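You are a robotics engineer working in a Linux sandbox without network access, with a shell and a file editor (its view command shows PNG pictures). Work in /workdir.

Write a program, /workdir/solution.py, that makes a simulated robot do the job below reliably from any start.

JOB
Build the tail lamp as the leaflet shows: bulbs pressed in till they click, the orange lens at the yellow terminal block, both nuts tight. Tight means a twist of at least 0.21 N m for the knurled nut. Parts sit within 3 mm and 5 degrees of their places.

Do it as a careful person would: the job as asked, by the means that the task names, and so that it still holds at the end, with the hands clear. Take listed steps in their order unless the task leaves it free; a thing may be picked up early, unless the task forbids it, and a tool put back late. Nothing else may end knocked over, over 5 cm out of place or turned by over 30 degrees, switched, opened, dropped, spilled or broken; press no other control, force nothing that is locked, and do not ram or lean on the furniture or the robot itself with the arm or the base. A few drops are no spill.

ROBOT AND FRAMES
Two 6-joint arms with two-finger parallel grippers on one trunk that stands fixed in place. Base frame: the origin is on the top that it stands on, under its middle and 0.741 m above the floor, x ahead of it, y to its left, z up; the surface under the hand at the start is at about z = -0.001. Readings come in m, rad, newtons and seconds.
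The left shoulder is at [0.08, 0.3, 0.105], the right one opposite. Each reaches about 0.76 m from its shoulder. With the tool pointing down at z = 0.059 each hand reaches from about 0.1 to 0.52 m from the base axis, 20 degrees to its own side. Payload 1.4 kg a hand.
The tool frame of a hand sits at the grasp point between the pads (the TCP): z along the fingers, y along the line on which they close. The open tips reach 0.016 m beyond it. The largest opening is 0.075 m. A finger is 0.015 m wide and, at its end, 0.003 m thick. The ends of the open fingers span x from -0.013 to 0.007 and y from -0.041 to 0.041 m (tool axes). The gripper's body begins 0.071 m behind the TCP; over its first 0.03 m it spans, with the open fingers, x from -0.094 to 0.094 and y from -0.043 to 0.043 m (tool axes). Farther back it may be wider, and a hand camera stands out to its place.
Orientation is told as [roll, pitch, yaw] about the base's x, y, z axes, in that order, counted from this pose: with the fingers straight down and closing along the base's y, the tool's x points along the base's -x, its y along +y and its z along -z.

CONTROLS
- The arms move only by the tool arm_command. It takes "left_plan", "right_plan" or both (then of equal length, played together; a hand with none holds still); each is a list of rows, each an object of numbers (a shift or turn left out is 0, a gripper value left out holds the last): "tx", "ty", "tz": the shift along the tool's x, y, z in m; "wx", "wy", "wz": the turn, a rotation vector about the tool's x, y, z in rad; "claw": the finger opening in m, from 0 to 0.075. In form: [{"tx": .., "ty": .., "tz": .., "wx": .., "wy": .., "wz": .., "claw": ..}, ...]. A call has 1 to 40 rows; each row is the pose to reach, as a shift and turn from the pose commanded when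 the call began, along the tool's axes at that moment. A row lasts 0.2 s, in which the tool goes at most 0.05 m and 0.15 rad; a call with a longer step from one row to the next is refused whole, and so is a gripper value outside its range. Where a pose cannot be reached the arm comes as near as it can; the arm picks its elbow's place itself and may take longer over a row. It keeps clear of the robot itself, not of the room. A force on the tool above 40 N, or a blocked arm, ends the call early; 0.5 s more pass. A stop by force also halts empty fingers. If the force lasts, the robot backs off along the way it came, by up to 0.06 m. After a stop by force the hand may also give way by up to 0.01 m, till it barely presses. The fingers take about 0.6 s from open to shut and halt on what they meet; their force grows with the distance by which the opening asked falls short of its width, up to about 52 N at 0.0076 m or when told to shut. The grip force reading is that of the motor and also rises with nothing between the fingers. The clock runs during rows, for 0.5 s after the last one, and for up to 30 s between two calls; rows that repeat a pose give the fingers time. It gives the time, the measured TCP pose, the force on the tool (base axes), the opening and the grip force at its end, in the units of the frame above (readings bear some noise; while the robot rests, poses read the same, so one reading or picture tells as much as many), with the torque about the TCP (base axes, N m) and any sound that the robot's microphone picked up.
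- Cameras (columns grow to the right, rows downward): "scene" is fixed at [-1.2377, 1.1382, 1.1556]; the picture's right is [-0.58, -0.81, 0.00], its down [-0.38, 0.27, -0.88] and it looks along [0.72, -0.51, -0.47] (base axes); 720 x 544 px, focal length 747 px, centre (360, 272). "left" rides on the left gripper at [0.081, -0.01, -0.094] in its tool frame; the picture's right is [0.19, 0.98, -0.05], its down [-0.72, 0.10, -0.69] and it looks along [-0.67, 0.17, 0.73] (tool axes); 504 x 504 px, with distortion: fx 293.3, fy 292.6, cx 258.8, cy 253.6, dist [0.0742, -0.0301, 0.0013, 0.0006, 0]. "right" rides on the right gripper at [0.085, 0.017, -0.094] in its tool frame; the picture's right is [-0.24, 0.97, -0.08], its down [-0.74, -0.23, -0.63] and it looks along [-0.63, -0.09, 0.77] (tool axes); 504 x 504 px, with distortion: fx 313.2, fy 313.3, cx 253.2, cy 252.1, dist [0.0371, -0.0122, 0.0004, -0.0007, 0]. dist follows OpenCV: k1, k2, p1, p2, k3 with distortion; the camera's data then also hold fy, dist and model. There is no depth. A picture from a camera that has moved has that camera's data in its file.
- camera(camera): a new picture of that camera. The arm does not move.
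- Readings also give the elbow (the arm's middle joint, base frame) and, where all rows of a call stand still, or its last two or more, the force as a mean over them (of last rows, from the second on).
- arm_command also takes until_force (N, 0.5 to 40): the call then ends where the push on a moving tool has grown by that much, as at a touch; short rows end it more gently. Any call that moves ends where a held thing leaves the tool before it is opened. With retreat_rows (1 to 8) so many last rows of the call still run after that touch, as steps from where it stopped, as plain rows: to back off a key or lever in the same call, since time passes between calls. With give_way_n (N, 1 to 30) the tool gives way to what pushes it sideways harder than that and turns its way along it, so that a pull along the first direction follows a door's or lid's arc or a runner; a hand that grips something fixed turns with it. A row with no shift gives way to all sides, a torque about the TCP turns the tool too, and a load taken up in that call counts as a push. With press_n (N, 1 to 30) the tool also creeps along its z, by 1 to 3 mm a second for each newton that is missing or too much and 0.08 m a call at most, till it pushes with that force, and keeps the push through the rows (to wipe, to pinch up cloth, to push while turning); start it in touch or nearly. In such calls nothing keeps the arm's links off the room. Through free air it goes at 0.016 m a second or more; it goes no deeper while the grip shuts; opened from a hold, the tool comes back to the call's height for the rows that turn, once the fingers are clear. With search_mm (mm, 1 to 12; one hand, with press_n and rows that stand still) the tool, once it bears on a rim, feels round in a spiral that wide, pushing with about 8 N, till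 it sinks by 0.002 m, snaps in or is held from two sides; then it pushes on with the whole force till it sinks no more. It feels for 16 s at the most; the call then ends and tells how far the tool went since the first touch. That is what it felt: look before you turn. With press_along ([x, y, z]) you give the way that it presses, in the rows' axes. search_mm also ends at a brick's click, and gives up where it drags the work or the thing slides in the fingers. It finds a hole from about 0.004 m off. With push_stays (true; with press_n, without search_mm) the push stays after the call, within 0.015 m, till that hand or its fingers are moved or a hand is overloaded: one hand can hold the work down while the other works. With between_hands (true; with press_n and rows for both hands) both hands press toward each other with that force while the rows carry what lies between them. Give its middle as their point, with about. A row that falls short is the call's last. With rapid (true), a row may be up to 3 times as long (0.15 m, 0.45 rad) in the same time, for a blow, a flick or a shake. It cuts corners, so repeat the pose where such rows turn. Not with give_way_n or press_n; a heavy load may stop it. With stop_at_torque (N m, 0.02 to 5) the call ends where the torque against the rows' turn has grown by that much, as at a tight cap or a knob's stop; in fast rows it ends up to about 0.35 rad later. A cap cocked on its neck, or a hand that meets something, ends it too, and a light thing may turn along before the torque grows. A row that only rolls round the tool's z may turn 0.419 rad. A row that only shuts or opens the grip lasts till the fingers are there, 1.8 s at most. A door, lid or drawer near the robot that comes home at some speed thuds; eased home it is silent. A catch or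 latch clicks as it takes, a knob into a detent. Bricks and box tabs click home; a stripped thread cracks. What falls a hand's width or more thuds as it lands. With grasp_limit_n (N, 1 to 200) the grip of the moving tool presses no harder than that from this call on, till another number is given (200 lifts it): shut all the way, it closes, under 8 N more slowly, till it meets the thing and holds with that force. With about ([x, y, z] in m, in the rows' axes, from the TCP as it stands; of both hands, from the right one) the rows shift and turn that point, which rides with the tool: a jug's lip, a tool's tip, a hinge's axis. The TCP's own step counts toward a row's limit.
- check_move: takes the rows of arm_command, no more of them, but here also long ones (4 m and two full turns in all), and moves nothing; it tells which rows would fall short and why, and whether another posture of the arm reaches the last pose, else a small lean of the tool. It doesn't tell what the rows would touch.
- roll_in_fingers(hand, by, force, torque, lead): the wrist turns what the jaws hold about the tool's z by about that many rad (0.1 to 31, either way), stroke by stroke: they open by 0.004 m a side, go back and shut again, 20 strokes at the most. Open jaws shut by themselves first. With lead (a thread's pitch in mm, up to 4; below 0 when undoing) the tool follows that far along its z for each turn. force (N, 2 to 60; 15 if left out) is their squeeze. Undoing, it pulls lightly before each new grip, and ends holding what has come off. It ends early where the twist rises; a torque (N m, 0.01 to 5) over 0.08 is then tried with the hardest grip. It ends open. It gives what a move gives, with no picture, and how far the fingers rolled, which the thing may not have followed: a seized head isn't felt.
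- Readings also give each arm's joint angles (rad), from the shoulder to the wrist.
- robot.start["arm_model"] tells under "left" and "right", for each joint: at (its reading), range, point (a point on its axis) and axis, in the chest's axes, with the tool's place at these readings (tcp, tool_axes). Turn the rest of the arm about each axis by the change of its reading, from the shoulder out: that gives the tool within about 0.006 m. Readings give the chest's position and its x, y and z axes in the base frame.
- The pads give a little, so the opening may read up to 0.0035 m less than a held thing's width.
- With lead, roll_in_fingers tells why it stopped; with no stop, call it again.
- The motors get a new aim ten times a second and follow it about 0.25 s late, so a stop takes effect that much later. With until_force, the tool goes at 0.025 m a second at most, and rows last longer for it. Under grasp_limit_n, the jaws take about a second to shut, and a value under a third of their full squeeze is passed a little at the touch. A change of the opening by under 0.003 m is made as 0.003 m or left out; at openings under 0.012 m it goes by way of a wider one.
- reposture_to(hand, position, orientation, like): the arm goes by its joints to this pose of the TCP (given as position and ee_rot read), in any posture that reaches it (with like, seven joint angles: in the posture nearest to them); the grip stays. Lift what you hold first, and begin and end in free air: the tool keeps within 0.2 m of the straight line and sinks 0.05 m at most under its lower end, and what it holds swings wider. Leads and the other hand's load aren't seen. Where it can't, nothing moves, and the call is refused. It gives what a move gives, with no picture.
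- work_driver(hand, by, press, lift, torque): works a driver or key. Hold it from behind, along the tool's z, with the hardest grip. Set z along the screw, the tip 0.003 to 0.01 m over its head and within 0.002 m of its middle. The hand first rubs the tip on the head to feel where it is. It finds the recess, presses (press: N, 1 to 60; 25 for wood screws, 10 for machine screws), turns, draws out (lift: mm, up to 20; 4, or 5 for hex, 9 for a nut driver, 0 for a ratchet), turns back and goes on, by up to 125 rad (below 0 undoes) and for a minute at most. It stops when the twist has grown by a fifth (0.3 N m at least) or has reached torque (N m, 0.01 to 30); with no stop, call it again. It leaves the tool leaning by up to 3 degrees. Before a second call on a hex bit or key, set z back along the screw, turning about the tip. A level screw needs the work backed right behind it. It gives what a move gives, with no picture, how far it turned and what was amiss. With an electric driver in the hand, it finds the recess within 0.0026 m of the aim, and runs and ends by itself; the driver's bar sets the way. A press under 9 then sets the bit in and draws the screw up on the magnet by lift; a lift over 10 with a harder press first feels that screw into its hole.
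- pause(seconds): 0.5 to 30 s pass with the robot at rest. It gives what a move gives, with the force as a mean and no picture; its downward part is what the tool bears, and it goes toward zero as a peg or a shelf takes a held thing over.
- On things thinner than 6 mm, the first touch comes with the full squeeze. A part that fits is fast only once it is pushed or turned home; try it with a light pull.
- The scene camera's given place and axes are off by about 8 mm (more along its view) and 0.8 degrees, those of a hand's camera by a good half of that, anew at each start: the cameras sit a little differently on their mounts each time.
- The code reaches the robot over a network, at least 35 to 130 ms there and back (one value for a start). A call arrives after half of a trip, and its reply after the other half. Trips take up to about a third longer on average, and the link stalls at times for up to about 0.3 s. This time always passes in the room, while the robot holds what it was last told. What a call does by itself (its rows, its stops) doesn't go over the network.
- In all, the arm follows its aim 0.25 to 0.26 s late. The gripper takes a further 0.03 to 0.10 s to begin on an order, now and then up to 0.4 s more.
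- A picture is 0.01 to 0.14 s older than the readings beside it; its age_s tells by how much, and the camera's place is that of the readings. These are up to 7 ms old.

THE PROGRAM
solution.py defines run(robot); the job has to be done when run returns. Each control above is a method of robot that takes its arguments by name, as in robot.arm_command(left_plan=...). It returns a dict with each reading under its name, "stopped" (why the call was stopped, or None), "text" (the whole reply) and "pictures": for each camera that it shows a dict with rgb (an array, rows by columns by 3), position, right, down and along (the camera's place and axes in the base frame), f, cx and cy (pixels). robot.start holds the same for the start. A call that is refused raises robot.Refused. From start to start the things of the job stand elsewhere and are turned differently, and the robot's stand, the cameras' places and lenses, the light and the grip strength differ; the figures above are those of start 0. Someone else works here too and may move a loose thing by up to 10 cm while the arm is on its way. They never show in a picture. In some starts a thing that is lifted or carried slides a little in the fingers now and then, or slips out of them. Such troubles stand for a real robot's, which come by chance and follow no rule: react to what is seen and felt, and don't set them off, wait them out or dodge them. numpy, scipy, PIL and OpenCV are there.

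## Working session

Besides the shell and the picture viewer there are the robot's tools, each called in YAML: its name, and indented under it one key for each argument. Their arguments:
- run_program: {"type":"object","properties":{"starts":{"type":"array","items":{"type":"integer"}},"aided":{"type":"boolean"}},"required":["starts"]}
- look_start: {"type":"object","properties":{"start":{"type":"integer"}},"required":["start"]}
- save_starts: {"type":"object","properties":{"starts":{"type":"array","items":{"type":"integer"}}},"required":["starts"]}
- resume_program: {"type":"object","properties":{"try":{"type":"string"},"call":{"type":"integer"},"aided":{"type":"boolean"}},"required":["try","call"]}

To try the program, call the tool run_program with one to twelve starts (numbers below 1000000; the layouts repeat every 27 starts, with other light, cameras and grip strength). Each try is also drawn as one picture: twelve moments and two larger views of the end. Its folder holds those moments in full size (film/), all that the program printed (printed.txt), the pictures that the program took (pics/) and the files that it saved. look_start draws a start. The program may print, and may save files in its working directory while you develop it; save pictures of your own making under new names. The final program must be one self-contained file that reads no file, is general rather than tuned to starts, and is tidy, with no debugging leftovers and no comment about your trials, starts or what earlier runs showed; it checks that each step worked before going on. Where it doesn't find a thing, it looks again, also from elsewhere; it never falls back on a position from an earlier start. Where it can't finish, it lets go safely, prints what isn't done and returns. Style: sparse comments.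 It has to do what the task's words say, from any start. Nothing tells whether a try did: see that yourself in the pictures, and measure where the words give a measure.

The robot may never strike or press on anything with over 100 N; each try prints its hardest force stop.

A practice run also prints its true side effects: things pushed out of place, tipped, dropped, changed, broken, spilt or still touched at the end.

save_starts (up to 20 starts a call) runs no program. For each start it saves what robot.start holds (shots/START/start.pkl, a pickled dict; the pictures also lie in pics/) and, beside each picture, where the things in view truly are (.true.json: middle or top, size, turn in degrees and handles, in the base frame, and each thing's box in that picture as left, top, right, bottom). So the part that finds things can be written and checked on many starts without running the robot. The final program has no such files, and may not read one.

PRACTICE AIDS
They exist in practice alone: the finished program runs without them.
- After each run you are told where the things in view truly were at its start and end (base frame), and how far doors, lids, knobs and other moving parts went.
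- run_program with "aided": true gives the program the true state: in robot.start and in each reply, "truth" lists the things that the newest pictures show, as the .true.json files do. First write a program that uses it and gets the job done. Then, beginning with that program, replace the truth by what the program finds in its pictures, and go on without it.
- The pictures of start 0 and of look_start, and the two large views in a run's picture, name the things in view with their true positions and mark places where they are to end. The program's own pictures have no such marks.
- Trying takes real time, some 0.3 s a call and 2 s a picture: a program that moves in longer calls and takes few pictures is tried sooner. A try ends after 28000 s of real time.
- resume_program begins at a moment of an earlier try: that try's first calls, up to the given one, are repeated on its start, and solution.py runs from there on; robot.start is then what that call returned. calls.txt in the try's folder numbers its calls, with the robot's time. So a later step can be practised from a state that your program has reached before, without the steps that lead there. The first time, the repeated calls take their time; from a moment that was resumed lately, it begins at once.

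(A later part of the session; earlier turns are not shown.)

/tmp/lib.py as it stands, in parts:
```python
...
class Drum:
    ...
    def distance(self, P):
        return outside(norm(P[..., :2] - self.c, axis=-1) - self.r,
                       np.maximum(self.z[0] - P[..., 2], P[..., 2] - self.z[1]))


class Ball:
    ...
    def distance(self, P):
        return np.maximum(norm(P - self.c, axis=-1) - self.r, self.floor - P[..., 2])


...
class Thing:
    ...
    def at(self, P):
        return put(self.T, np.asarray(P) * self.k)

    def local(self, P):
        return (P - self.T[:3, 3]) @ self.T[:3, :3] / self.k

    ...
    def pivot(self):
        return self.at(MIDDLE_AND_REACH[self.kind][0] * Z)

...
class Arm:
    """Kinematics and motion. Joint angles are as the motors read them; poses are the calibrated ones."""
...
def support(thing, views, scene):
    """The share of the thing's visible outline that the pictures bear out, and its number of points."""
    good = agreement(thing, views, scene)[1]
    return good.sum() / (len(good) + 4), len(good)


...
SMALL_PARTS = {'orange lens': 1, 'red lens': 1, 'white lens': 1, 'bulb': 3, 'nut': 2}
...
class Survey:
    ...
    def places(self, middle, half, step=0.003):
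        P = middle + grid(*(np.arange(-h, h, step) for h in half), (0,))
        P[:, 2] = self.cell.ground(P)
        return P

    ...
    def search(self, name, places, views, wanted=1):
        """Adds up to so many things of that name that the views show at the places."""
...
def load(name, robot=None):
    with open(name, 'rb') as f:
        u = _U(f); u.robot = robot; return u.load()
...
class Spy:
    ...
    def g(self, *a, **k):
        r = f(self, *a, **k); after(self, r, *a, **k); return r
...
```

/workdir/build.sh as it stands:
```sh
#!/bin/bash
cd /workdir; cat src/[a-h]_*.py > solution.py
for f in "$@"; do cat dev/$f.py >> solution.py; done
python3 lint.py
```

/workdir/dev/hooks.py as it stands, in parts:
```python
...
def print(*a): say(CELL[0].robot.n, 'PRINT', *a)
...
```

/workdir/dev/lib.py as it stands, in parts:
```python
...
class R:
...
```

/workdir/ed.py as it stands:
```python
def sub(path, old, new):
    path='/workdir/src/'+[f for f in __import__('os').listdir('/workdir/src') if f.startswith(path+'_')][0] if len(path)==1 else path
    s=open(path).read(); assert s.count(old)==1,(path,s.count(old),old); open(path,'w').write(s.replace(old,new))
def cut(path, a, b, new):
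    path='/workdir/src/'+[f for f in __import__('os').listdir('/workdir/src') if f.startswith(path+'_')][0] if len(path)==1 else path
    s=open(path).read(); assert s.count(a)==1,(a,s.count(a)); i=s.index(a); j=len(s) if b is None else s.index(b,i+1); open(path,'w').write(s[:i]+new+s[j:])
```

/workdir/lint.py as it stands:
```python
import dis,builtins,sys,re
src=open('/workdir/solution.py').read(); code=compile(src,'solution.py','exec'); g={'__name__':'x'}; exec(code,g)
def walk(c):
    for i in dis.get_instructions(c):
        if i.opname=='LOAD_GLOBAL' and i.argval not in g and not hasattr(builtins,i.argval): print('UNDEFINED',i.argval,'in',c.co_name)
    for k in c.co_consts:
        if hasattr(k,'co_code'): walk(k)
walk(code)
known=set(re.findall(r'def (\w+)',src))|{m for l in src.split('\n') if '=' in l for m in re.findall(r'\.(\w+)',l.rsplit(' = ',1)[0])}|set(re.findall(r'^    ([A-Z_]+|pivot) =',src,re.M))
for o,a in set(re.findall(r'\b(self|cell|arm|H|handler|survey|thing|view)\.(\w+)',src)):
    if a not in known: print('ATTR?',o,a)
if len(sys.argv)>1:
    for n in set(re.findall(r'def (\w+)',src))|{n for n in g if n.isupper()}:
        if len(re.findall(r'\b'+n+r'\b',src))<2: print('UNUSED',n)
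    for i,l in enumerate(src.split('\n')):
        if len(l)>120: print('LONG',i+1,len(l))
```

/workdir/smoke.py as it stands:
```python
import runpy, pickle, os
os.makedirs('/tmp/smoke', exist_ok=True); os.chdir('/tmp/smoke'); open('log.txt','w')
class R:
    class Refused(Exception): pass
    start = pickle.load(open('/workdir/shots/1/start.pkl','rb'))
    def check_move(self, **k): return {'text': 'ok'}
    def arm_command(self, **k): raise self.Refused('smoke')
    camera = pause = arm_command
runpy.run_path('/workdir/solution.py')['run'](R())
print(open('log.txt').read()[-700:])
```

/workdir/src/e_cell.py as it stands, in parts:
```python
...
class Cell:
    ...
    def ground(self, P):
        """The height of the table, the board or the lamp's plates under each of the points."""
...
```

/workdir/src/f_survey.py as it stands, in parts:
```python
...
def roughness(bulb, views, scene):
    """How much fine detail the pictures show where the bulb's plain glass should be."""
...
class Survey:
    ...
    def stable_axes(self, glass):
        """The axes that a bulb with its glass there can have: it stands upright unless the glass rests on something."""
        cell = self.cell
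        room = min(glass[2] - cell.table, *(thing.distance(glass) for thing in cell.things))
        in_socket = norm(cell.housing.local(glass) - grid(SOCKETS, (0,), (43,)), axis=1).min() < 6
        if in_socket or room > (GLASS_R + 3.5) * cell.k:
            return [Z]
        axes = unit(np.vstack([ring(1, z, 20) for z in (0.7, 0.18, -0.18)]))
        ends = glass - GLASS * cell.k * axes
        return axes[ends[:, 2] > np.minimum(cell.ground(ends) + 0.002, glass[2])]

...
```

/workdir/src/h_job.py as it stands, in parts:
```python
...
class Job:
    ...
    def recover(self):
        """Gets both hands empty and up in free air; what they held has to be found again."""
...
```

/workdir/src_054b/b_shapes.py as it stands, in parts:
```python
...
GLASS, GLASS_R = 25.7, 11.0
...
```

```bash
cd /workdir; cat dev/t62.py dev/t76.py dev/lib.py; ls /tmp/sur | wc -l
```

```text
# whole job with ideal motion and no vision: catches typos
from lib import *
import lib0
run=sys.argv[1]; cell=get(run,'ck_survey')[0]; ideal(cell)
view=cell.blank_view(cell.left,cell.robot.start['pictures']['left']); view.free[:]=0
Cell.photo=lambda s,a:view
Cell.anchor=lambda *a,**k:None
Hands.check_hold=lambda *a:None
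Hands.observe=lambda *a:[view]
lib0.track=lambda *a,**k:1
cur=[None]; n=[0]
_g=Hands.grasp
def grasp(s,arm,t,p): cur[0]=t; _g(s,arm,t,p)
Hands.grasp=grasp
def fingers(self,gap,force=0):
    self.gap=gap or WIDTH[cur[0].kind]*cell.k-.001
    n[0]+=force==200 and not gap; self.moment=np.array([0,0,.5 if n[0]%2==0 and force==200 else .08])
Arm.fingers=fingers
Arm.settle=lambda *a,**k:None
Arm.press=lambda s,*a,**k:(setattr(s,'clicked',True),True)[1]
_v=Fitting.verify
def verify(s): s.thing.T=cell.housing.T@s.seat(s.thing); _v(s); print('ok',s.name,end='; ')
Fitting.verify=verify
_h=Fitting.has_entered; m=[0]
def he(s,t):
    m[0]+=1; return _h(s,t) and m[0]%3>0
Fitting.has_entered=he
job=Job.__new__(Job); job.cell,job.hands=cell,Hands(cell); job.fittings=[Fitting(cell,*s) for s in Job.STEPS]
job.work(); job.withdraw(); print(job.undone)
from lib import *
import glob
SEEN = []
_ex = Survey.examine
def ex(self, t, views):
    r = _ex(self, t, views); SEEN.append((r, t, len(views))); return r
Survey.examine = ex
for f in sys.argv[1:]:
    cell, views = load(f, R()); s = Survey(cell); line = f[-7:-4]
    for name, count in SMALL_PARTS.items():
        SEEN.clear(); r = s.search(name, s.places(cell.board.at([0, 30, 0]), (0.2, 0.28)), views, count)
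        rest = [m for m, t, n in SEEN if all(norm(t.pivot - x.pivot) > 0.015 for x in r)]
        line += f' | {name[:1]} ' + ' '.join(f'{m:.2f}/{n}' + (f'({t.axis[2]:.1f},{cell.board.local(t.pivot)[2]:.0f})' if name == 'bulb' else '') for m, t, n in SEEN if t in r) + f' x{max(rest + [0]):.2f}' + ' MISSING' * (len(r) < count)
    print(line, flush=True)
import sys, subprocess, os
os.environ['OMP_NUM_THREADS']='1'
subprocess.run(['bash','-c','cat src/[a-h]_*.py dev/dbg.py > /tmp/lib0.py'],cwd='/workdir'); sys.path.insert(0,'/tmp')
from lib0 import *
class R:
    class Refused(Exception): pass
    def check_move(self, **k): return {'text': 'ok'}
def get(run, name):
    r = R(); r.start = load(f'/workdir/runs/{run}/ck_survey.pkl', r)[2] if os.path.exists(f'/workdir/runs/{run}/ck_survey.pkl') else None
    out = load(f'/workdir/runs/{run}/{name}.pkl', r)
    c = out[0]; c.__dict__.setdefault('failed_grips', [])
    for a in c.arms: a.ahead = []; a.__dict__.setdefault('placed', False); a.at_rest = True
    for t in c.lamp:
        if t.seat is None and t.kind in ('housing', 'block'): t.seat = t.relative
    return out
def rel(cell, t):
    M = inv(cell.housing.T) @ t.T
    return f'{M[:3, 3] / cell.k} ax {np.degrees(M[:2, 2])} yaw {np.degrees(np.arctan2(M[1, 0], M[0, 0])):.2f}'
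def ideal(cell):
    def send(self, aims, claw=None, **o):
        self.aim = np.array(aims[-1]); self.q = self.aim - self.bias
        if claw is not None: self.gap = claw
        if self.held: self.held.T = self.tool @ self.grip
        return True
    Arm.send = send
    Arm.trace = lambda self, path, claw=None, free=True, **o: self.send([path[-1] + self.bias], claw)
    Arm.fingers = lambda self, gap, force=0: setattr(self, 'gap', gap)
32
```

```bash
cd /workdir; export OMP_NUM_THREADS=1; ./build.sh dbg hooks r_p5; python3 smoke.py; cd dev; time python3 t62.py 039_start179; ls /tmp/sur | tr '\n' ' '; (timeout 500 python3 t76.py $(ls /tmp/sur/*.pkl | head -16) > /tmp/s1.txt 2>&1 &  timeout 500 python3 t76.py $(ls /tmp/sur/*.pkl | tail -16) > /tmp/s2.txt 2>&1; wait); cat /tmp/s1.txt /tmp/s2.txt
```

```text
2 PRINT Stopped: smoke.
3 PRINT While withdrawing: smoke.
4 PRINT While withdrawing: smoke.
5 PRINT While withdrawing: smoke.
6 PRINT While withdrawing: smoke.
6 PRINT Not fitted: reflector, bulb, bulb, bulb, gasket, orange lens, red lens, white lens, bezel, nut, nut.
cpu 0 rss 121

ok reflector; ok bulb; ok bulb; ok bulb; ok gasket; ok orange lens; ok red lens; ok white lens; ok bezel; ok nut; ok nut; []
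041_start184.pkl 041_start185.pkl 041_start186.pkl 041_start193.pkl 041_start194.pkl 041_start196.pkl 041_start198.pkl 041_start201.pkl 045_start187.pkl 045_start188.pkl 045_start189.pkl 045_start190.pkl 045_start191.pkl 045_start199.pkl 045_start204.pkl 045_start205.pkl 053_start215.pkl 053_start219.pkl 053_start222.pkl 053_start224.pkl 053_start227.pkl 053_start229.pkl 053_start230.pkl 053_start232.pkl 054_start233.pkl 054_start234.pkl 054_start235.pkl 054_start236.pkl 054_start237.pkl 054_start238.pkl 054_start239.pkl 054_start240.pkl 184 | o 0.82/6 x0.18 | r 0.76/6 x0.00 | w 0.77/6 x0.41 | b 0.72/6(1.0,28) 0.72/6(0.3,12) 0.78/6(1.0,28) x0.53 | n 0.74/5 x0.42 MISSING
185 | o 0.78/6 x0.19 | r 0.76/6 x0.20 | w 0.78/6 x0.22 | b 0.73/6(0.1,13) 0.69/6(1.0,28) 0.71/6(1.0,28) x0.46 | n 0.84/6 0.80/6 x0.22
186 | o 0.84/6 x0.15 | r 0.83/6 x0.00 | w 0.77/6 x0.29 | b 0.89/6(0.2,13) 0.83/6(0.2,13) x0.45 MISSING | n 0.83/6 0.78/3 x0.21
193 | o 0.78/6 x0.41 | r 0.80/6 x0.17 | w 0.80/6 x0.27 | b 0.86/6(0.2,13) 0.79/6(0.2,13) 0.77/6(1.0,28) x0.27 | n 0.85/6 0.87/5 x0.25
194 | o 0.76/6 x0.22 | r 0.74/6 x0.00 | w 0.78/6 x0.21 | b 0.70/6(0.2,5) 0.74/6(1.0,28) 0.65/6(0.2,13) x0.52 | n 0.86/6 0.71/6 x0.37
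196 | o 0.79/6 x0.15 | r 0.76/6 x0.00 | w 0.83/6 x0.25 | b 0.81/6(0.2,13) 0.79/6(1.0,28) 0.84/6(1.0,28) x0.28 | n 0.86/6 0.78/4 x0.28
198 | o 0.84/6 x0.14 | r 0.83/6 x0.00 | w 0.81/6 x0.24 | b 0.75/6(0.3,12) 0.86/6(1.0,27) 0.76/6(-0.1,4) x0.48 | n 0.86/6 0.84/3 x0.30
201 | o 0.76/6 x0.34 | r 0.77/6 x0.00 | w 0.79/6 x0.30 | b 0.77/6(0.2,13) 0.64/2(1.0,28) x0.50 MISSING | n 0.77/2 0.66/1 x0.21
187 | o 0.82/6 x0.21 | r 0.82/6 x0.00 | w 0.84/6 x0.31 | b 0.89/6(0.2,13) 0.86/6(1.0,28) 0.83/6(1.0,28) x0.52 | n 0.89/6 0.85/5 x0.23
188 | o 0.82/6 x0.08 | r 0.76/5 x0.00 | w 0.82/6 x0.34 | b 0.79/6(1.0,28) 0.79/6(0.2,13) 0.68/6(1.0,28) x0.52 | n 0.83/6 0.86/6 x0.10
189 | o 0.81/6 x0.14 | r 0.83/6 x0.00 | w 0.82/6 x0.32 | b 0.84/6(1.0,28) 0.84/4(0.2,13) 0.84/6(1.0,28) x0.47 | n 0.78/5 0.78/4 x0.39
190 | o 0.74/6 x0.30 | r 0.75/6 x0.00 | w 0.76/6 x0.31 | b 0.66/6(1.0,28) 0.69/6(1.0,27) 0.75/6(0.2,13) x0.45 | n 0.81/6 0.79/6 x0.22
191 | o 0.83/6 x0.19 | r 0.80/6 x0.23 | w 0.80/6 x0.28 | b 0.84/6(0.2,13) 0.68/6(1.0,28) 0.85/6(0.6,12) x0.39 | n 0.74/6 0.79/6 x0.32
199 | o 0.82/6 x0.17 | r 0.80/6 x0.00 | w 0.82/6 x0.20 | b 0.84/6(0.2,13) 0.85/6(1.0,28) 0.81/5(0.2,5) x0.43 | n 0.86/6 0.88/6 x0.34
204 | o 0.83/6 x0.30 | r 0.83/6 x0.00 | w 0.83/6 x0.26 | b 0.82/6(1.0,28) 0.78/5(0.2,5) 0.82/6(0.2,12) x0.52 | n 0.80/5 0.84/5 x0.31
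205 | o 0.83/6 x0.31 | r 0.81/6 x0.00 | w 0.81/6 x0.28 | b 0.86/6(0.2,13) 0.84/6(0.2,13) 0.76/6(1.0,28) x0.54 | n 0.86/6 0.87/6 x0.31
215 | o 0.82/6 x0.21 | r 0.75/6 x0.00 | w 0.82/6 x0.26 | b 0.83/6(0.2,13) 0.77/6(1.0,28) 0.68/6(1.0,28) x0.54 | n 0.85/6 0.80/5 x0.29
219 | o 0.80/6 x0.13 | r 0.81/6 x0.00 | w 0.83/6 x0.26 | b 0.84/6(0.2,13) 0.72/6(1.0,27) 0.79/6(0.2,13) x0.52 | n 0.87/6 0.83/6 x0.42
222 | o 0.84/6 x0.10 | r 0.83/6 x0.00 | w 0.84/6 x0.34 | b 0.86/6(0.2,13) 0.79/6(1.0,28) 0.81/6(0.2,13) x0.44 | n 0.82/6 0.89/6 x0.23
224 | o 0.86/6 x0.31 | r 0.80/6 x0.00 | w 0.82/6 x0.33 | b 0.83/6(1.0,28) 0.83/6(0.2,12) 0.84/6(1.0,28) x0.54 | n 0.84/6 0.87/6 x0.34
227 | o 0.79/6 x0.12 | r 0.75/6 x0.00 | w 0.77/6 x0.31 | b 0.78/5(0.2,13) 0.78/6(0.2,13) 0.77/6(0.3,13) x0.47 | n 0.86/6 0.82/6 x0.14
229 | o 0.80/6 x0.15 | r 0.77/6 x0.00 | w 0.81/6 x0.27 | b 0.83/6(0.2,13) 0.82/6(0.2,13) 0.78/6(0.2,12) x0.49 | n 0.88/6 0.83/6 x0.25
230 | o 0.83/6 x0.24 | r 0.82/6 x0.00 | w 0.82/6 x0.38 | b 0.82/6(0.2,13) 0.77/6(1.0,28) 0.87/6(0.2,13) x0.57 | n 0.82/6 0.87/6 x0.48
232 | o 0.80/6 x0.18 | r 0.82/6 x0.19 | w 0.81/6 x0.22 | b 0.85/6(0.2,12) 0.84/6(0.2,12) 0.76/6(1.0,27) x0.40 | n 0.85/6 0.83/6 x0.11
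233 | o 0.78/6 x0.20 | r 0.82/6 x0.00 | w 0.83/6 x0.36 | b 0.86/6(0.2,13) 0.85/6(0.2,13) 0.73/6(1.0,28) x0.51 | n 0.89/6 0.87/5 x0.30
234 | o 0.73/6 x0.19 | r 0.75/6 x0.24 | w 0.76/6 x0.22 | b 0.67/6(1.0,27) 0.61/6(0.3,13) 0.72/5(0.2,13) x0.45 | n 0.80/4 0.77/5 x0.37
235 | o 0.74/6 x0.08 | r 0.74/6 x0.00 | w 0.77/6 x0.23 | b 0.73/6(1.0,28) 0.71/6(0.2,13) 0.69/6(1.0,27) x0.50 | n 0.83/6 0.84/6 x0.25
236 | o 0.82/6 x0.24 | r 0.80/6 x0.00 | w 0.75/6 x0.35 | b 0.73/6(1.0,28) 0.73/6(1.0,28) 0.70/4(0.2,14) x0.42 | n 0.87/6 0.81/4 x0.35
237 | o 0.82/6 x0.27 | r 0.69/6 x0.17 | w 0.77/6 x0.23 | b 0.82/6(0.2,13) 0.70/6(1.0,28) 0.82/6(0.6,13) x0.47 | n 0.84/5 0.79/4 x0.29
238 | o 0.82/6 x0.32 | r 0.79/6 x0.00 | w 0.78/6 x0.37 | b 0.83/6(0.2,13) 0.85/6(1.0,28) 0.72/6(1.0,28) x0.53 | n 0.83/5 x0.44 MISSING
239 | o 0.80/6 x0.20 | r 0.83/6 x0.20 | w 0.83/6 x0.26 | b 0.75/6(0.1,12) 0.79/6(1.0,28) 0.78/6(1.0,28) x0.53 | n 0.83/4 0.86/6 x0.35
240 | o 0.76/6 x0.23 | r 0.79/6 x0.00 | w 0.80/6 x0.21 | b 0.70/6(0.3,12) 0.72/6(1.0,13) 0.78/6(0.2,13) x0.48 | n 0.81/6 0.78/4 x0.41
real	0m19.882s
user	0m19.295s
sys	0m0.582s
```

```bash
cd /workdir; export OMP_NUM_THREADS=1
cd dev; cat > t77.py <<'E'
from lib import *
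SEEN = []
_ex = Survey.examine
def ex(self, t, views):
    p0 = t.pivot.copy(); r = _ex(self, t, views); SEEN.append((r, t, views, p0)); return r
Survey.examine = ex
_sa = Survey.stable_axes
def sa(self, g):
    cell = self.cell; r = _sa(self, g)
    print('   stable', cell.board.local(g), len(r), 'room', min(g[2] - cell.table, *(t.distance(g) for t in cell.things)) / cell.k); return r
Survey.stable_axes = sa
for f in sys.argv[1:]:
    cell, views = load(f, R()); s = Survey(cell); print(f)
    for name, count in SMALL_PARTS.items():
        SEEN.clear(); r = s.search(name, s.places(cell.board.at([0, 30, 0]), (0.2, 0.28)), views, count)
        if name == 'bulb':
            for m, t, v, p0 in SEEN:
                if m > 0.3: print(f'{m:.2f}', cell.board.local(p0), cell.board.local(t.pivot), t.axis, 'rough %.2f' % roughness(t, v, cell.things), 'sup', support(t, v, cell.things))
E
python3 t77.py /tmp/sur/054_start240.pkl /tmp/sur/041_start186.pkl; grep -h "SEARCH bulb\|GRASP left bulb" ../runs/054_start240/log.txt ../runs/041_start186/log.txt
```

```text
/tmp/sur/054_start240.pkl
   stable [-146.52  -53.04   12.7 ] 40 room 12.396731071946158
   stable [-157.27   79.98   16.16] 1 room 15.857041614612589
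   stable [-67.08  28.48  12.6 ] 40 room 12.304143283838354
   stable [ 63.12 205.22  16.04] 60 room 5.417002468242994
   stable [170.47 203.45  16.18] 60 room 5.060396765103405
   stable [-133.32  -52.01   26.56] 1 room 20.11557848909237
0.70 [-148.22  -53.86   11.  ] [-146.58  -53.18   12.49] [ 0.93 -0.22  0.29] rough 0.06 sup (np.float64(0.7401960784313726), 200)
0.72 [-158.07   80.21   18.  ] [-157.47   79.55   13.17] [-0.05 -0.01  1.  ] rough 0.15 sup (np.float64(0.7594790410088457), 180)
0.78 [-67.22  27.55  11.  ] [-66.75  28.35  12.84] [0.1  0.98 0.18] rough 0.06 sup (np.float64(0.8163842613579797), 301)
0.45 [ 60.98 203.46  17.7 ] [ 63.65 206.23  15.45] [-0.61  0.79 -0.12] rough 0.03 sup (np.float64(0.4859410736007967), 134)
0.48 [169.99 201.68  17.7 ] [171.4  203.91  16.04] [-0.48  0.66  0.58] rough 0.15 sup (np.float64(0.5527793926707769), 55)
/tmp/sur/041_start186.pkl
   stable [-146.37  -53.1    12.82] 40 room 12.518077353352757
   stable [-66.66  28.28  12.67] 40 room 12.374756195302085
   stable [-157.58   80.82   16.72] 1 room 16.41527874957796
   stable [ 62.13 204.1   16.61] 60 room 3.5956485738514914
   stable [-192.33 -114.02   10.25] 48 room 9.948234907452322
   stable [188.15 -73.57  38.07] 46 room 7.517156430257508
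   stable [ -91.35 -115.28   11.  ] 45 room 10.697142047179096
0.89 [-145.56  -54.28   11.  ] [-146.58  -53.16   12.75] [ 0.97 -0.14  0.22] rough 0.07 sup (np.float64(0.9306930693069307), 198)
0.83 [-67.32  27.58  11.  ] [-66.62  28.35  12.55] [0.11 0.98 0.18] rough 0.07 sup (np.float64(0.8687577601356393), 333)
0.42 [-158.28   80.35   18.  ] [-157.56   80.66   15.94] [ 0.   -0.05  1.  ] rough 0.17 sup (np.float64(0.44849486419787776), 152)
0.45 [ 61.15 203.68  17.7 ] [ 62.63 205.17  15.66] [-0.58  0.8  -0.16] rough 0.04 sup (np.float64(0.47368421052631576), 129)
0.32 [-191.41 -113.58   11.  ] [-192.55 -114.62    9.59] [ 0.05 -0.99  0.16] rough 0.30 sup (np.float64(0.4279543073339896), 84)
119 SEARCH bulb [array([333.72, 316.76,  16.53]), array([374.2 , 415.52,  16.89]), array([240.75, 387.52,  16.23])] [0.78 0.74 0.7  0.47 0.45] cpu 25
164 GRASP left bulb [374.2  415.52  16.89] [-0.04 -0.    1.  ] cost 1.3 tilt 0.0 gap 39
187 SEARCH bulb [array([371.43, 414.22,  16.34])] [0.73 0.73 0.67] cpu 36
187 GRASP left bulb [371.43 414.22  16.34] [-0.28  0.92  0.26] cost 5.3 tilt -37.0 gap 34
206 GRASP left bulb [327.51 122.86  31.25] [ 0. -0.  1.] cost 1.1 tilt -5.0 gap 39
251 GRASP left bulb [333.72 316.76  16.53] [0.1  0.98 0.18] cost 7.4 tilt -47.0 gap 35
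270 GRASP left bulb [330.31 121.04  32.1 ] [-0.01  0.01  1.  ] cost 1.0 tilt -5.0 gap 39
312 GRASP left bulb [240.75 387.52  16.23] [ 0.93 -0.22  0.28] cost 7.6 tilt -44.0 gap 30
332 GRASP left bulb [326.44 124.82  31.87] [-0. -0.  1.] cost 1.0 tilt -5.0 gap 39
119 SEARCH bulb [array([333.92, 316.57,  15.35]), array([241.03, 387.44,  15.39]), array([374.57, 415.42,  15.84])] [0.83 0.72 0.59 0.48 0.45] cpu 31
168 GRASP left bulb [374.57 415.42  15.84] [-0.06  0.85  0.52] cost 6.4 tilt -20.0 gap 39
227 SEARCH bulb [array([391.43, 443.  ,  31.1 ])] [0.63 0.62 0.45] cpu 43
227 GRASP left bulb [391.43 443.    31.1 ] [-0. -0.  1.] cost 1.1 tilt -5.0 gap 39
269 GRASP left bulb [333.92 316.57  15.35] [0.1  0.98 0.18] cost 6.3 tilt -47.0 gap 35
289 GRASP left bulb [393.85 437.98  33.32] [-0.01  0.01  1.  ] cost 1.1 tilt -5.0 gap 39
325 GRASP left bulb [241.03 387.44  15.39] [ 0.98 -0.21 -0.07] cost 2.8 tilt -57.0 gap 32
347 GRASP left bulb [186.8  417.4   16.53] [-0.69  0.7   0.19] cost 4.9 tilt -37.0 gap 39
364 GRASP left bulb [391.76 441.53  31.71] [-0.  0.  1.] cost 1.1 tilt -5.0 gap 39
```

```bash
cd /workdir; export OMP_NUM_THREADS=1; python3 - <<'E'
from ed import *
sub('f','''        if in_socket or room > (GLASS_R + 3.5) * cell.k:
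''','''        high = glass[2] - cell.ground(glass[None])[0] > (GLASS - 4) * cell.k
        if in_socket or (high and room > (GLASS_R + 3.5) * cell.k):
''')
E
cd dev; python3 t77.py /tmp/sur/054_start240.pkl /tmp/sur/041_start186.pkl | grep -v stable
```

```text
/tmp/sur/054_start240.pkl
0.70 [-148.22  -53.86   11.  ] [-146.58  -53.18   12.49] [ 0.93 -0.22  0.29] rough 0.06 sup (np.float64(0.7401960784313726), 200)
0.76 [-158.07   80.21   18.  ] [-157.57   79.57   13.15] [-0.21  0.96  0.16] rough 0.08 sup (np.float64(0.8010649216441682), 309)
0.78 [-67.22  27.55  11.  ] [-66.75  28.35  12.84] [0.1  0.98 0.18] rough 0.06 sup (np.float64(0.8163842613579797), 301)
0.45 [ 60.98 203.46  17.7 ] [ 63.65 206.23  15.45] [-0.61  0.79 -0.12] rough 0.03 sup (np.float64(0.4859410736007967), 134)
0.48 [169.99 201.68  17.7 ] [171.4  203.91  16.04] [-0.48  0.66  0.58] rough 0.15 sup (np.float64(0.5527793926707769), 55)
/tmp/sur/041_start186.pkl
0.89 [-145.56  -54.28   11.  ] [-146.58  -53.16   12.75] [ 0.97 -0.14  0.22] rough 0.07 sup (np.float64(0.9306930693069307), 198)
0.83 [-67.32  27.58  11.  ] [-66.62  28.35  12.55] [0.11 0.98 0.18] rough 0.07 sup (np.float64(0.8687577601356393), 333)
0.64 [-158.28   80.35   18.  ] [-157.62   79.54   12.91] [-0.3   0.83  0.48] rough 0.11 sup (np.float64(0.6761904761904762), 206)
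0.45 [ 61.15 203.68  17.7 ] [ 62.63 205.17  15.66] [-0.58  0.8  -0.16] rough 0.04 sup (np.float64(0.47368421052631576), 129)
0.32 [-191.41 -113.58   11.  ] [-192.55 -114.62    9.59] [ 0.05 -0.99  0.16] rough 0.30 sup (np.float64(0.4279543073339896), 84)
```

```bash
cd /workdir; export OMP_NUM_THREADS=1; ./build.sh dbg hooks r_p5; python3 smoke.py | tail -3; df -h . | tail -1; du -sh runs
```

```text
6 PRINT Not fitted: reflector, bulb, bulb, bulb, gasket, orange lens, red lens, white lens, bezel, nut, nut.
cpu 0 rss 121

/dev/vda        252G   20G   62G  25% /
17G	runs
```

run_program:
  starts: [263,265,267,242,241,243,244,245]

```text
start 263: the program ran to its end; ended at 1314 s after 820 calls; force stops 0; side effects: none; picture: runs/055_start263/film.png
truly, at the start (base frame, m): lamp housing middle [0.242, 0.134, 0.037], turned -96.0 degrees; reflector plate middle [0.199, -0.296, 0.019], turned -96.0 degrees; cork gasket middle [0.281, -0.304, 0.02], turned 84.0 degrees; lamp bezel middle [0.363, -0.312, 0.018], turned 84.0 degrees; orange lens middle [0.342, -0.002, 0.022], turned 134.0 degrees; red lens middle [0.387, 0.115, 0.022], turned -165.0 degrees; white lens middle [0.379, 0.242, 0.022], turned -64.0 degrees; push-in bulb middle [0.256, 0.332, 0.027], turned -29.0 degrees; push-in bulb middle [0.313, 0.315, 0.027], turned 104.0 degrees; push-in bulb middle [0.437, 0.342, 0.018], turned -97.0 degrees; knurled nut middle [0.293, 0.356, 0.016], turned -95.0 degrees; knurled nut middle [0.356, 0.38, 0.016], turned 112.0 degrees; lamp board middle [0.325, 0.199, 0.008], turned -96.0 degrees; plate board middle [0.276, -0.303, 0.008], turned -96.0 degrees; tail lamp leaflet middle [0.596, 0.011, 0.132], turned -93.0 degrees
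truly, at the end (base frame, m): lamp housing middle [0.242, 0.134, 0.037], turned -96.0 degrees; cork gasket middle [0.249, 0.132, 0.04], turned 84.0 degrees; lamp bezel middle [0.251, 0.132, 0.047], turned 84.0 degrees; orange lens middle [0.256, 0.191, 0.052], turned 155.0 degrees; red lens middle [0.25, 0.132, 0.052], turned 146.0 degrees; white lens middle [0.244, 0.074, 0.052], turned -112.0 degrees; knurled nut middle [0.239, 0.016, 0.06], turned 173.0 degrees; knurled nut middle [0.262, 0.25, 0.06], turned 98.0 degrees; plate board middle [0.276, -0.303, 0.008], turned -96.0 degrees; lamp board middle [0.325, 0.199, 0.008], turned -96.0 degrees; tail lamp leaflet middle [0.596, 0.011, 0.132], turned -93.0 degrees

start 265: the program ran to its end; ended at 1301 s after 858 calls; force stops 0; side effects: none; picture: runs/055_start265/film.png
truly, at the start (base frame, m): lamp housing middle [0.234, 0.137, 0.035], turned -90.0 degrees; reflector plate middle [0.23, -0.296, 0.018], turned -90.0 degrees; cork gasket middle [0.313, -0.294, 0.019], turned 94.0 degrees; lamp bezel middle [0.397, -0.287, 0.017], turned 88.0 degrees; orange lens middle [0.353, 0.126, 0.021], turned 54.0 degrees; red lens middle [0.373, 0.028, 0.021], turned -168.0 degrees; white lens middle [0.374, 0.226, 0.021], turned -80.0 degrees; push-in bulb middle [0.253, 0.323, 0.025], turned -8.0 degrees; push-in bulb middle [0.311, 0.301, 0.025], turned 14.0 degrees; push-in bulb middle [0.396, 0.353, 0.016], turned -148.0 degrees; knurled nut middle [0.203, 0.392, 0.015], turned 33.0 degrees; knurled nut middle [0.378, 0.4, 0.015], turned -161.0 degrees; plate board middle [0.309, -0.296, 0.007], turned -90.0 degrees; lamp board middle [0.31, 0.209, 0.007], turned -90.0 degrees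; tail lamp leaflet middle [0.594, -0.017, 0.131], turned -89.0 degrees
truly, at the end (base frame, m): lamp housing middle [0.234, 0.137, 0.035], turned -90.0 degrees; reflector plate middle [0.242, 0.137, 0.033], turned -90.0 degrees; cork gasket middle [0.243, 0.137, 0.038], turned -90.0 degrees; lamp bezel middle [0.242, 0.136, 0.045], turned 90.0 degrees; red lens middle [0.243, 0.137, 0.05], turned 147.0 degrees; white lens middle [0.243, 0.079, 0.05], turned -144.0 degrees; knurled nut middle [0.243, 0.253, 0.058], turned -121.0 degrees; knurled nut middle [0.243, 0.021, 0.058], turned 96.0 degrees; plate board middle [0.309, -0.296, 0.007], turned -90.0 degrees; lamp board middle [0.31, 0.209, 0.007], turned -90.0 degrees; tail lamp leaflet middle [0.594, -0.017, 0.131], turned -89.0 degrees

start 267: the program ran to its end; ended at 1349 s after 894 calls; force stops 0; side effects: none; picture: runs/055_start267/film.png
truly, at the start (base frame, m): lamp housing middle [0.247, 0.165, 0.033], turned -84.0 degrees; reflector plate middle [0.3, -0.265, 0.018], turned -84.0 degrees; cork gasket middle [0.373, -0.258, 0.019], turned 96.0 degrees; lamp bezel middle [0.461, -0.244, 0.017], turned 96.0 degrees; orange lens middle [0.377, 0.176, 0.02], turned 7.0 degrees; red lens middle [0.42, 0.298, 0.02], turned 166.0 degrees; white lens middle [0.386, 0.091, 0.02], turned 125.0 degrees; push-in bulb middle [0.235, 0.389, 0.016], turned 171.0 degrees; push-in bulb middle [0.333, 0.308, 0.016], turned -97.0 degrees; push-in bulb middle [0.377, 0.406, 0.016], turned -78.0 degrees; knurled nut middle [0.265, 0.44, 0.013], turned 145.0 degrees; knurled nut middle [0.316, 0.44, 0.013], turned 47.0 degrees; plate board middle [0.37, -0.257, 0.007], turned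 -84.0 degrees; lamp board middle [0.313, 0.245, 0.006], turned -84.0 degrees; tail lamp leaflet middle [0.635, 0.026, 0.13], turned -84.0 degrees
truly, at the end (base frame, m): lamp housing middle [0.247, 0.165, 0.033], turned -84.0 degrees; reflector plate middle [0.255, 0.166, 0.032], turned -84.0 degrees; cork gasket middle [0.256, 0.167, 0.037], turned -83.0 degrees; lamp bezel middle [0.255, 0.166, 0.044], turned 96.0 degrees; orange lens middle [0.249, 0.223, 0.048], turned 9.0 degrees; red lens middle [0.255, 0.167, 0.048], turned 109.0 degrees; white lens middle [0.263, 0.109, 0.048], turned 102.0 degrees; knurled nut middle [0.243, 0.28, 0.056], turned 72.0 degrees; knurled nut middle [0.268, 0.053, 0.056], turned -106.0 degrees; plate board middle [0.37, -0.257, 0.007], turned -84.0 degrees; lamp board middle [0.313, 0.245, 0.006], turned -84.0 degrees; tail lamp leaflet middle [0.635, 0.026, 0.13], turned -84.0 degrees

start 242: the program ran to its end; ended at 1389 s after 905 calls; force stops 0; side effects: none; picture: runs/055_start242/film.png
truly, at the start (base frame, m): lamp housing middle [0.272, 0.146, 0.027], turned -93.0 degrees; reflector plate middle [0.237, -0.29, 0.012], turned -93.0 degrees; cork gasket middle [0.325, -0.293, 0.013], turned 90.0 degrees; lamp bezel middle [0.407, -0.3, 0.012], turned 87.0 degrees; orange lens middle [0.375, 0.154, 0.014], turned -170.0 degrees; red lens middle [0.458, 0.22, 0.014], turned 37.0 degrees; push-in bulb middle [0.295, 0.343, 0.018], turned -124.0 degrees; push-in bulb middle [0.331, 0.32, 0.018], turned -71.0 degrees; push-in bulb middle [0.411, 0.271, 0.01], turned 90.0 degrees; knurled nut middle [0.333, 0.375, 0.008], turned -42.0 degrees; knurled nut middle [0.432, 0.386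, 0.008], turned 51.0 degrees; plate board middle [0.317, -0.295, 0.002], turned -93.0 degrees; lamp board middle [0.347, 0.21, 0.001], turned -93.0 degrees; tail lamp leaflet middle [0.623, -0.039, 0.125], turned -92.0 degrees
truly, at the end (base frame, m): lamp housing middle [0.271, 0.146, 0.027], turned -94.0 degrees; reflector plate middle [0.279, 0.146, 0.026], turned -94.0 degrees; cork gasket middle [0.278, 0.146, 0.031], turned 86.0 degrees; lamp bezel middle [0.279, 0.146, 0.037], turned 86.0 degrees; red lens middle [0.278, 0.146, 0.042], turned -75.0 degrees; white lens middle [0.275, 0.092, 0.042], turned -96.0 degrees; knurled nut middle [0.273, 0.037, 0.049], turned 123.0 degrees; plate board middle [0.318, -0.297, 0.002], turned -93.0 degrees; lamp board middle [0.347, 0.21, 0.001], turned -93.0 degrees; tail lamp leaflet middle [0.623, -0.039, 0.125], turned -92.0 degrees

start 241: the program ran to its end; ended at 2180 s after 1813 calls; force stops 0; side effects: none; picture: runs/055_start241/film.png
truly, at the start (base frame, m): lamp housing middle [0.245, 0.174, 0.034], turned -88.0 degrees; reflector plate middle [0.258, -0.26, 0.019], turned -88.0 degrees; cork gasket middle [0.336, -0.258, 0.02], turned -90.0 degrees; lamp bezel middle [0.415, -0.256, 0.018], turned 92.0 degrees; orange lens middle [0.343, 0.299, 0.021], turned -177.0 degrees; red lens middle [0.341, 0.05, 0.021], turned -130.0 degrees; white lens middle [0.365, 0.158, 0.021], turned 48.0 degrees; push-in bulb middle [0.313, 0.357, 0.025], turned -2.0 degrees; push-in bulb middle [0.426, 0.35, 0.017], turned -21.0 degrees; knurled nut middle [0.264, 0.412, 0.015], turned 95.0 degrees; knurled nut middle [0.423, 0.438, 0.015], turned 19.0 degrees; plate board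 middle [0.331, -0.258, 0.008], turned -88.0 degrees; lamp board middle [0.317, 0.247, 0.007], turned -88.0 degrees; tail lamp leaflet middle [0.613, 0.035, 0.131], turned -88.0 degrees
truly, at the end (base frame, m): lamp housing middle [0.245, 0.174, 0.034], turned -88.0 degrees; reflector plate middle [0.253, 0.174, 0.033], turned -89.0 degrees; cork gasket middle [0.254, 0.174, 0.038], turned -88.0 degrees; lamp bezel middle [0.254, 0.174, 0.045], turned 92.0 degrees; orange lens middle [0.253, 0.231, 0.049], turned -170.0 degrees; red lens middle [0.253, 0.174, 0.049], turned -161.0 degrees; white lens middle [0.256, 0.117, 0.049], turned 11.0 degrees; knurled nut middle [0.423, 0.438, 0.015], turned 19.0 degrees; plate board middle [0.331, -0.258, 0.008], turned -88.0 degrees; lamp board middle [0.317, 0.247, 0.007], turned -88.0 degrees; tail lamp leaflet middle [0.613, 0.035, 0.131], turned -88.0 degrees

start 243: the program ran to its end; ended at 1555 s after 1111 calls; force stops 0; side effects: none; picture: runs/055_start243/film.png
truly, at the start (base frame, m): lamp housing middle [0.231, 0.126, 0.036], turned -94.0 degrees; reflector plate middle [0.201, -0.305, 0.018], turned -94.0 degrees; cork gasket middle [0.28, -0.315, 0.019], turned 88.0 degrees; lamp bezel middle [0.356, -0.3, 0.017], turned 86.0 degrees; orange lens middle [0.421, 0.2, 0.022], turned 96.0 degrees; white lens middle [0.358, 0.045, 0.022], turned 167.0 degrees; push-in bulb middle [0.263, 0.311, 0.026], turned -37.0 degrees; push-in bulb middle [0.32, 0.307, 0.026], turned -68.0 degrees; push-in bulb middle [0.424, 0.324, 0.018], turned 144.0 degrees; knurled nut middle [0.298, 0.392, 0.016], turned 63.0 degrees; knurled nut middle [0.426, 0.388, 0.016], turned 52.0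 degrees; lamp board middle [0.311, 0.193, 0.008], turned -94.0 degrees; plate board middle [0.274, -0.311, 0.008], turned -94.0 degrees; tail lamp leaflet middle [0.594, 0.015, 0.132], turned -94.0 degrees
truly, at the end (base frame, m): lamp housing middle [0.231, 0.126, 0.036], turned -94.0 degrees; reflector plate middle [0.238, 0.126, 0.034], turned -94.0 degrees; cork gasket middle [0.238, 0.125, 0.039], turned -94.0 degrees; lamp bezel middle [0.239, 0.125, 0.046], turned 86.0 degrees; orange lens middle [0.243, 0.182, 0.051], turned 91.0 degrees; red lens middle [0.238, 0.125, 0.051], turned -131.0 degrees; white lens middle [0.234, 0.067, 0.051], turned 147.0 degrees; knurled nut middle [0.248, 0.241, 0.059], turned 135.0 degrees; knurled nut middle [0.231, 0.01, 0.059], turned -163.0 degrees; plate board middle [0.274, -0.311, 0.008], turned -94.0 degrees; lamp board middle [0.311, 0.193, 0.008], turned -94.0 degrees; tail lamp leaflet middle [0.594, 0.015, 0.132], turned -94.0 degrees

start 244: the program ran to its end; ended at 1238 s after 850 calls; force stops 0; side effects: none; picture: runs/055_start244/film.png
truly, at the start (base frame, m): lamp housing middle [0.233, 0.138, 0.031], turned -88.0 degrees; reflector plate middle [0.252, -0.292, 0.014], turned -88.0 degrees; cork gasket middle [0.325, -0.292, 0.015], turned 91.0 degrees; lamp bezel middle [0.403, -0.288, 0.013], turned 92.0 degrees; orange lens middle [0.349, 0.03, 0.016], turned -134.0 degrees; red lens middle [0.361, 0.23, 0.016], turned -75.0 degrees; white lens middle [0.324, 0.12, 0.016], turned -130.0 degrees; push-in bulb middle [0.247, 0.33, 0.021], turned -164.0 degrees; push-in bulb middle [0.305, 0.332, 0.021], turned -61.0 degrees; push-in bulb middle [0.407,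 0.308, 0.012], turned 116.0 degrees; knurled nut middle [0.323, 0.371, 0.01], turned 153.0 degrees; knurled nut middle [0.383, 0.404, 0.01], turned -7.0 degrees; plate board middle [0.323, -0.29, 0.003], turned -88.0 degrees; lamp board middle [0.309, 0.215, 0.002], turned -88.0 degrees; tail lamp leaflet middle [0.602, -0.009, 0.126], turned -89.0 degrees
truly, at the end (base frame, m): lamp housing middle [0.233, 0.139, 0.031], turned -88.0 degrees; reflector plate middle [0.241, 0.138, 0.029], turned 92.0 degrees; cork gasket middle [0.241, 0.139, 0.034], turned 92.0 degrees; lamp bezel middle [0.241, 0.139, 0.042], turned -88.0 degrees; red lens middle [0.241, 0.139, 0.046], turned -115.0 degrees; white lens middle [0.243, 0.08, 0.046], turned -166.0 degrees; knurled nut middle [0.238, 0.258, 0.055], turned 150.0 degrees; knurled nut middle [0.245, 0.02, 0.055], turned -5.0 degrees; plate board middle [0.323, -0.29, 0.003], turned -88.0 degrees; lamp board middle [0.309, 0.215, 0.002], turned -88.0 degrees; tail lamp leaflet middle [0.602, -0.009, 0.126], turned -89.0 degrees

start 245: the program ran to its end; ended at 2458 s after 1915 calls; force stops 0; side effects: none; picture: runs/055_start245/film.png
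truly, at the start (base frame, m): lamp housing middle [0.223, 0.158, 0.028], turned -86.0 degrees; reflector plate middle [0.253, -0.277, 0.013], turned -86.0 degrees; cork gasket middle [0.328, -0.272, 0.014], turned 94.0 degrees; lamp bezel middle [0.401, -0.274, 0.012], turned 93.0 degrees; orange lens middle [0.319, 0.085, 0.015], turned 100.0 degrees; red lens middle [0.354, 0.175, 0.015], turned -44.0 degrees; white lens middle [0.398, 0.249, 0.015], turned -2.0 degrees; push-in bulb middle [0.229, 0.337, 0.019], turned -52.0 degrees; push-in bulb middle [0.284, 0.276, 0.011], turned 174.0 degrees; push-in bulb middle [0.418, 0.317, 0.008], turned -41.0 degrees; knurled nut middle [0.224, 0.426, 0.009], turned -59.0 degrees; knurled nut middle [0.291, 0.377, 0.009], turned 175.0 degrees; plate board middle [0.323, -0.272, 0.002], turned -86.0 degrees; lamp board middle [0.29, 0.232, 0.002], turned -86.0 degrees; tail lamp leaflet middle [0.593, 0.031, 0.126], turned -86.0 degrees
truly, at the end (base frame, m): lamp housing middle [0.223, 0.158, 0.028], turned -86.0 degrees; reflector plate middle [0.23, 0.159, 0.027], turned -86.0 degrees; cork gasket middle [0.231, 0.158, 0.032], turned -86.0 degrees; lamp bezel middle [0.231, 0.158, 0.039], turned 94.0 degrees; orange lens middle [0.227, 0.214, 0.043], turned 108.0 degrees; red lens middle [0.231, 0.158, 0.043], turned -87.0 degrees; white lens middle [0.234, 0.102, 0.043], turned -67.0 degrees; knurled nut middle [0.224, 0.269, 0.05], turned -176.0 degrees; knurled nut middle [0.306, 0.384, 0.014], turned 113.0 degrees; plate board middle [0.323, -0.272, 0.002], turned -86.0 degrees; lamp board middle [0.29, 0.232, 0.002], turned -86.0 degrees; tail lamp leaflet middle [0.593, 0.031, 0.126], turned -86.0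 degrees
```

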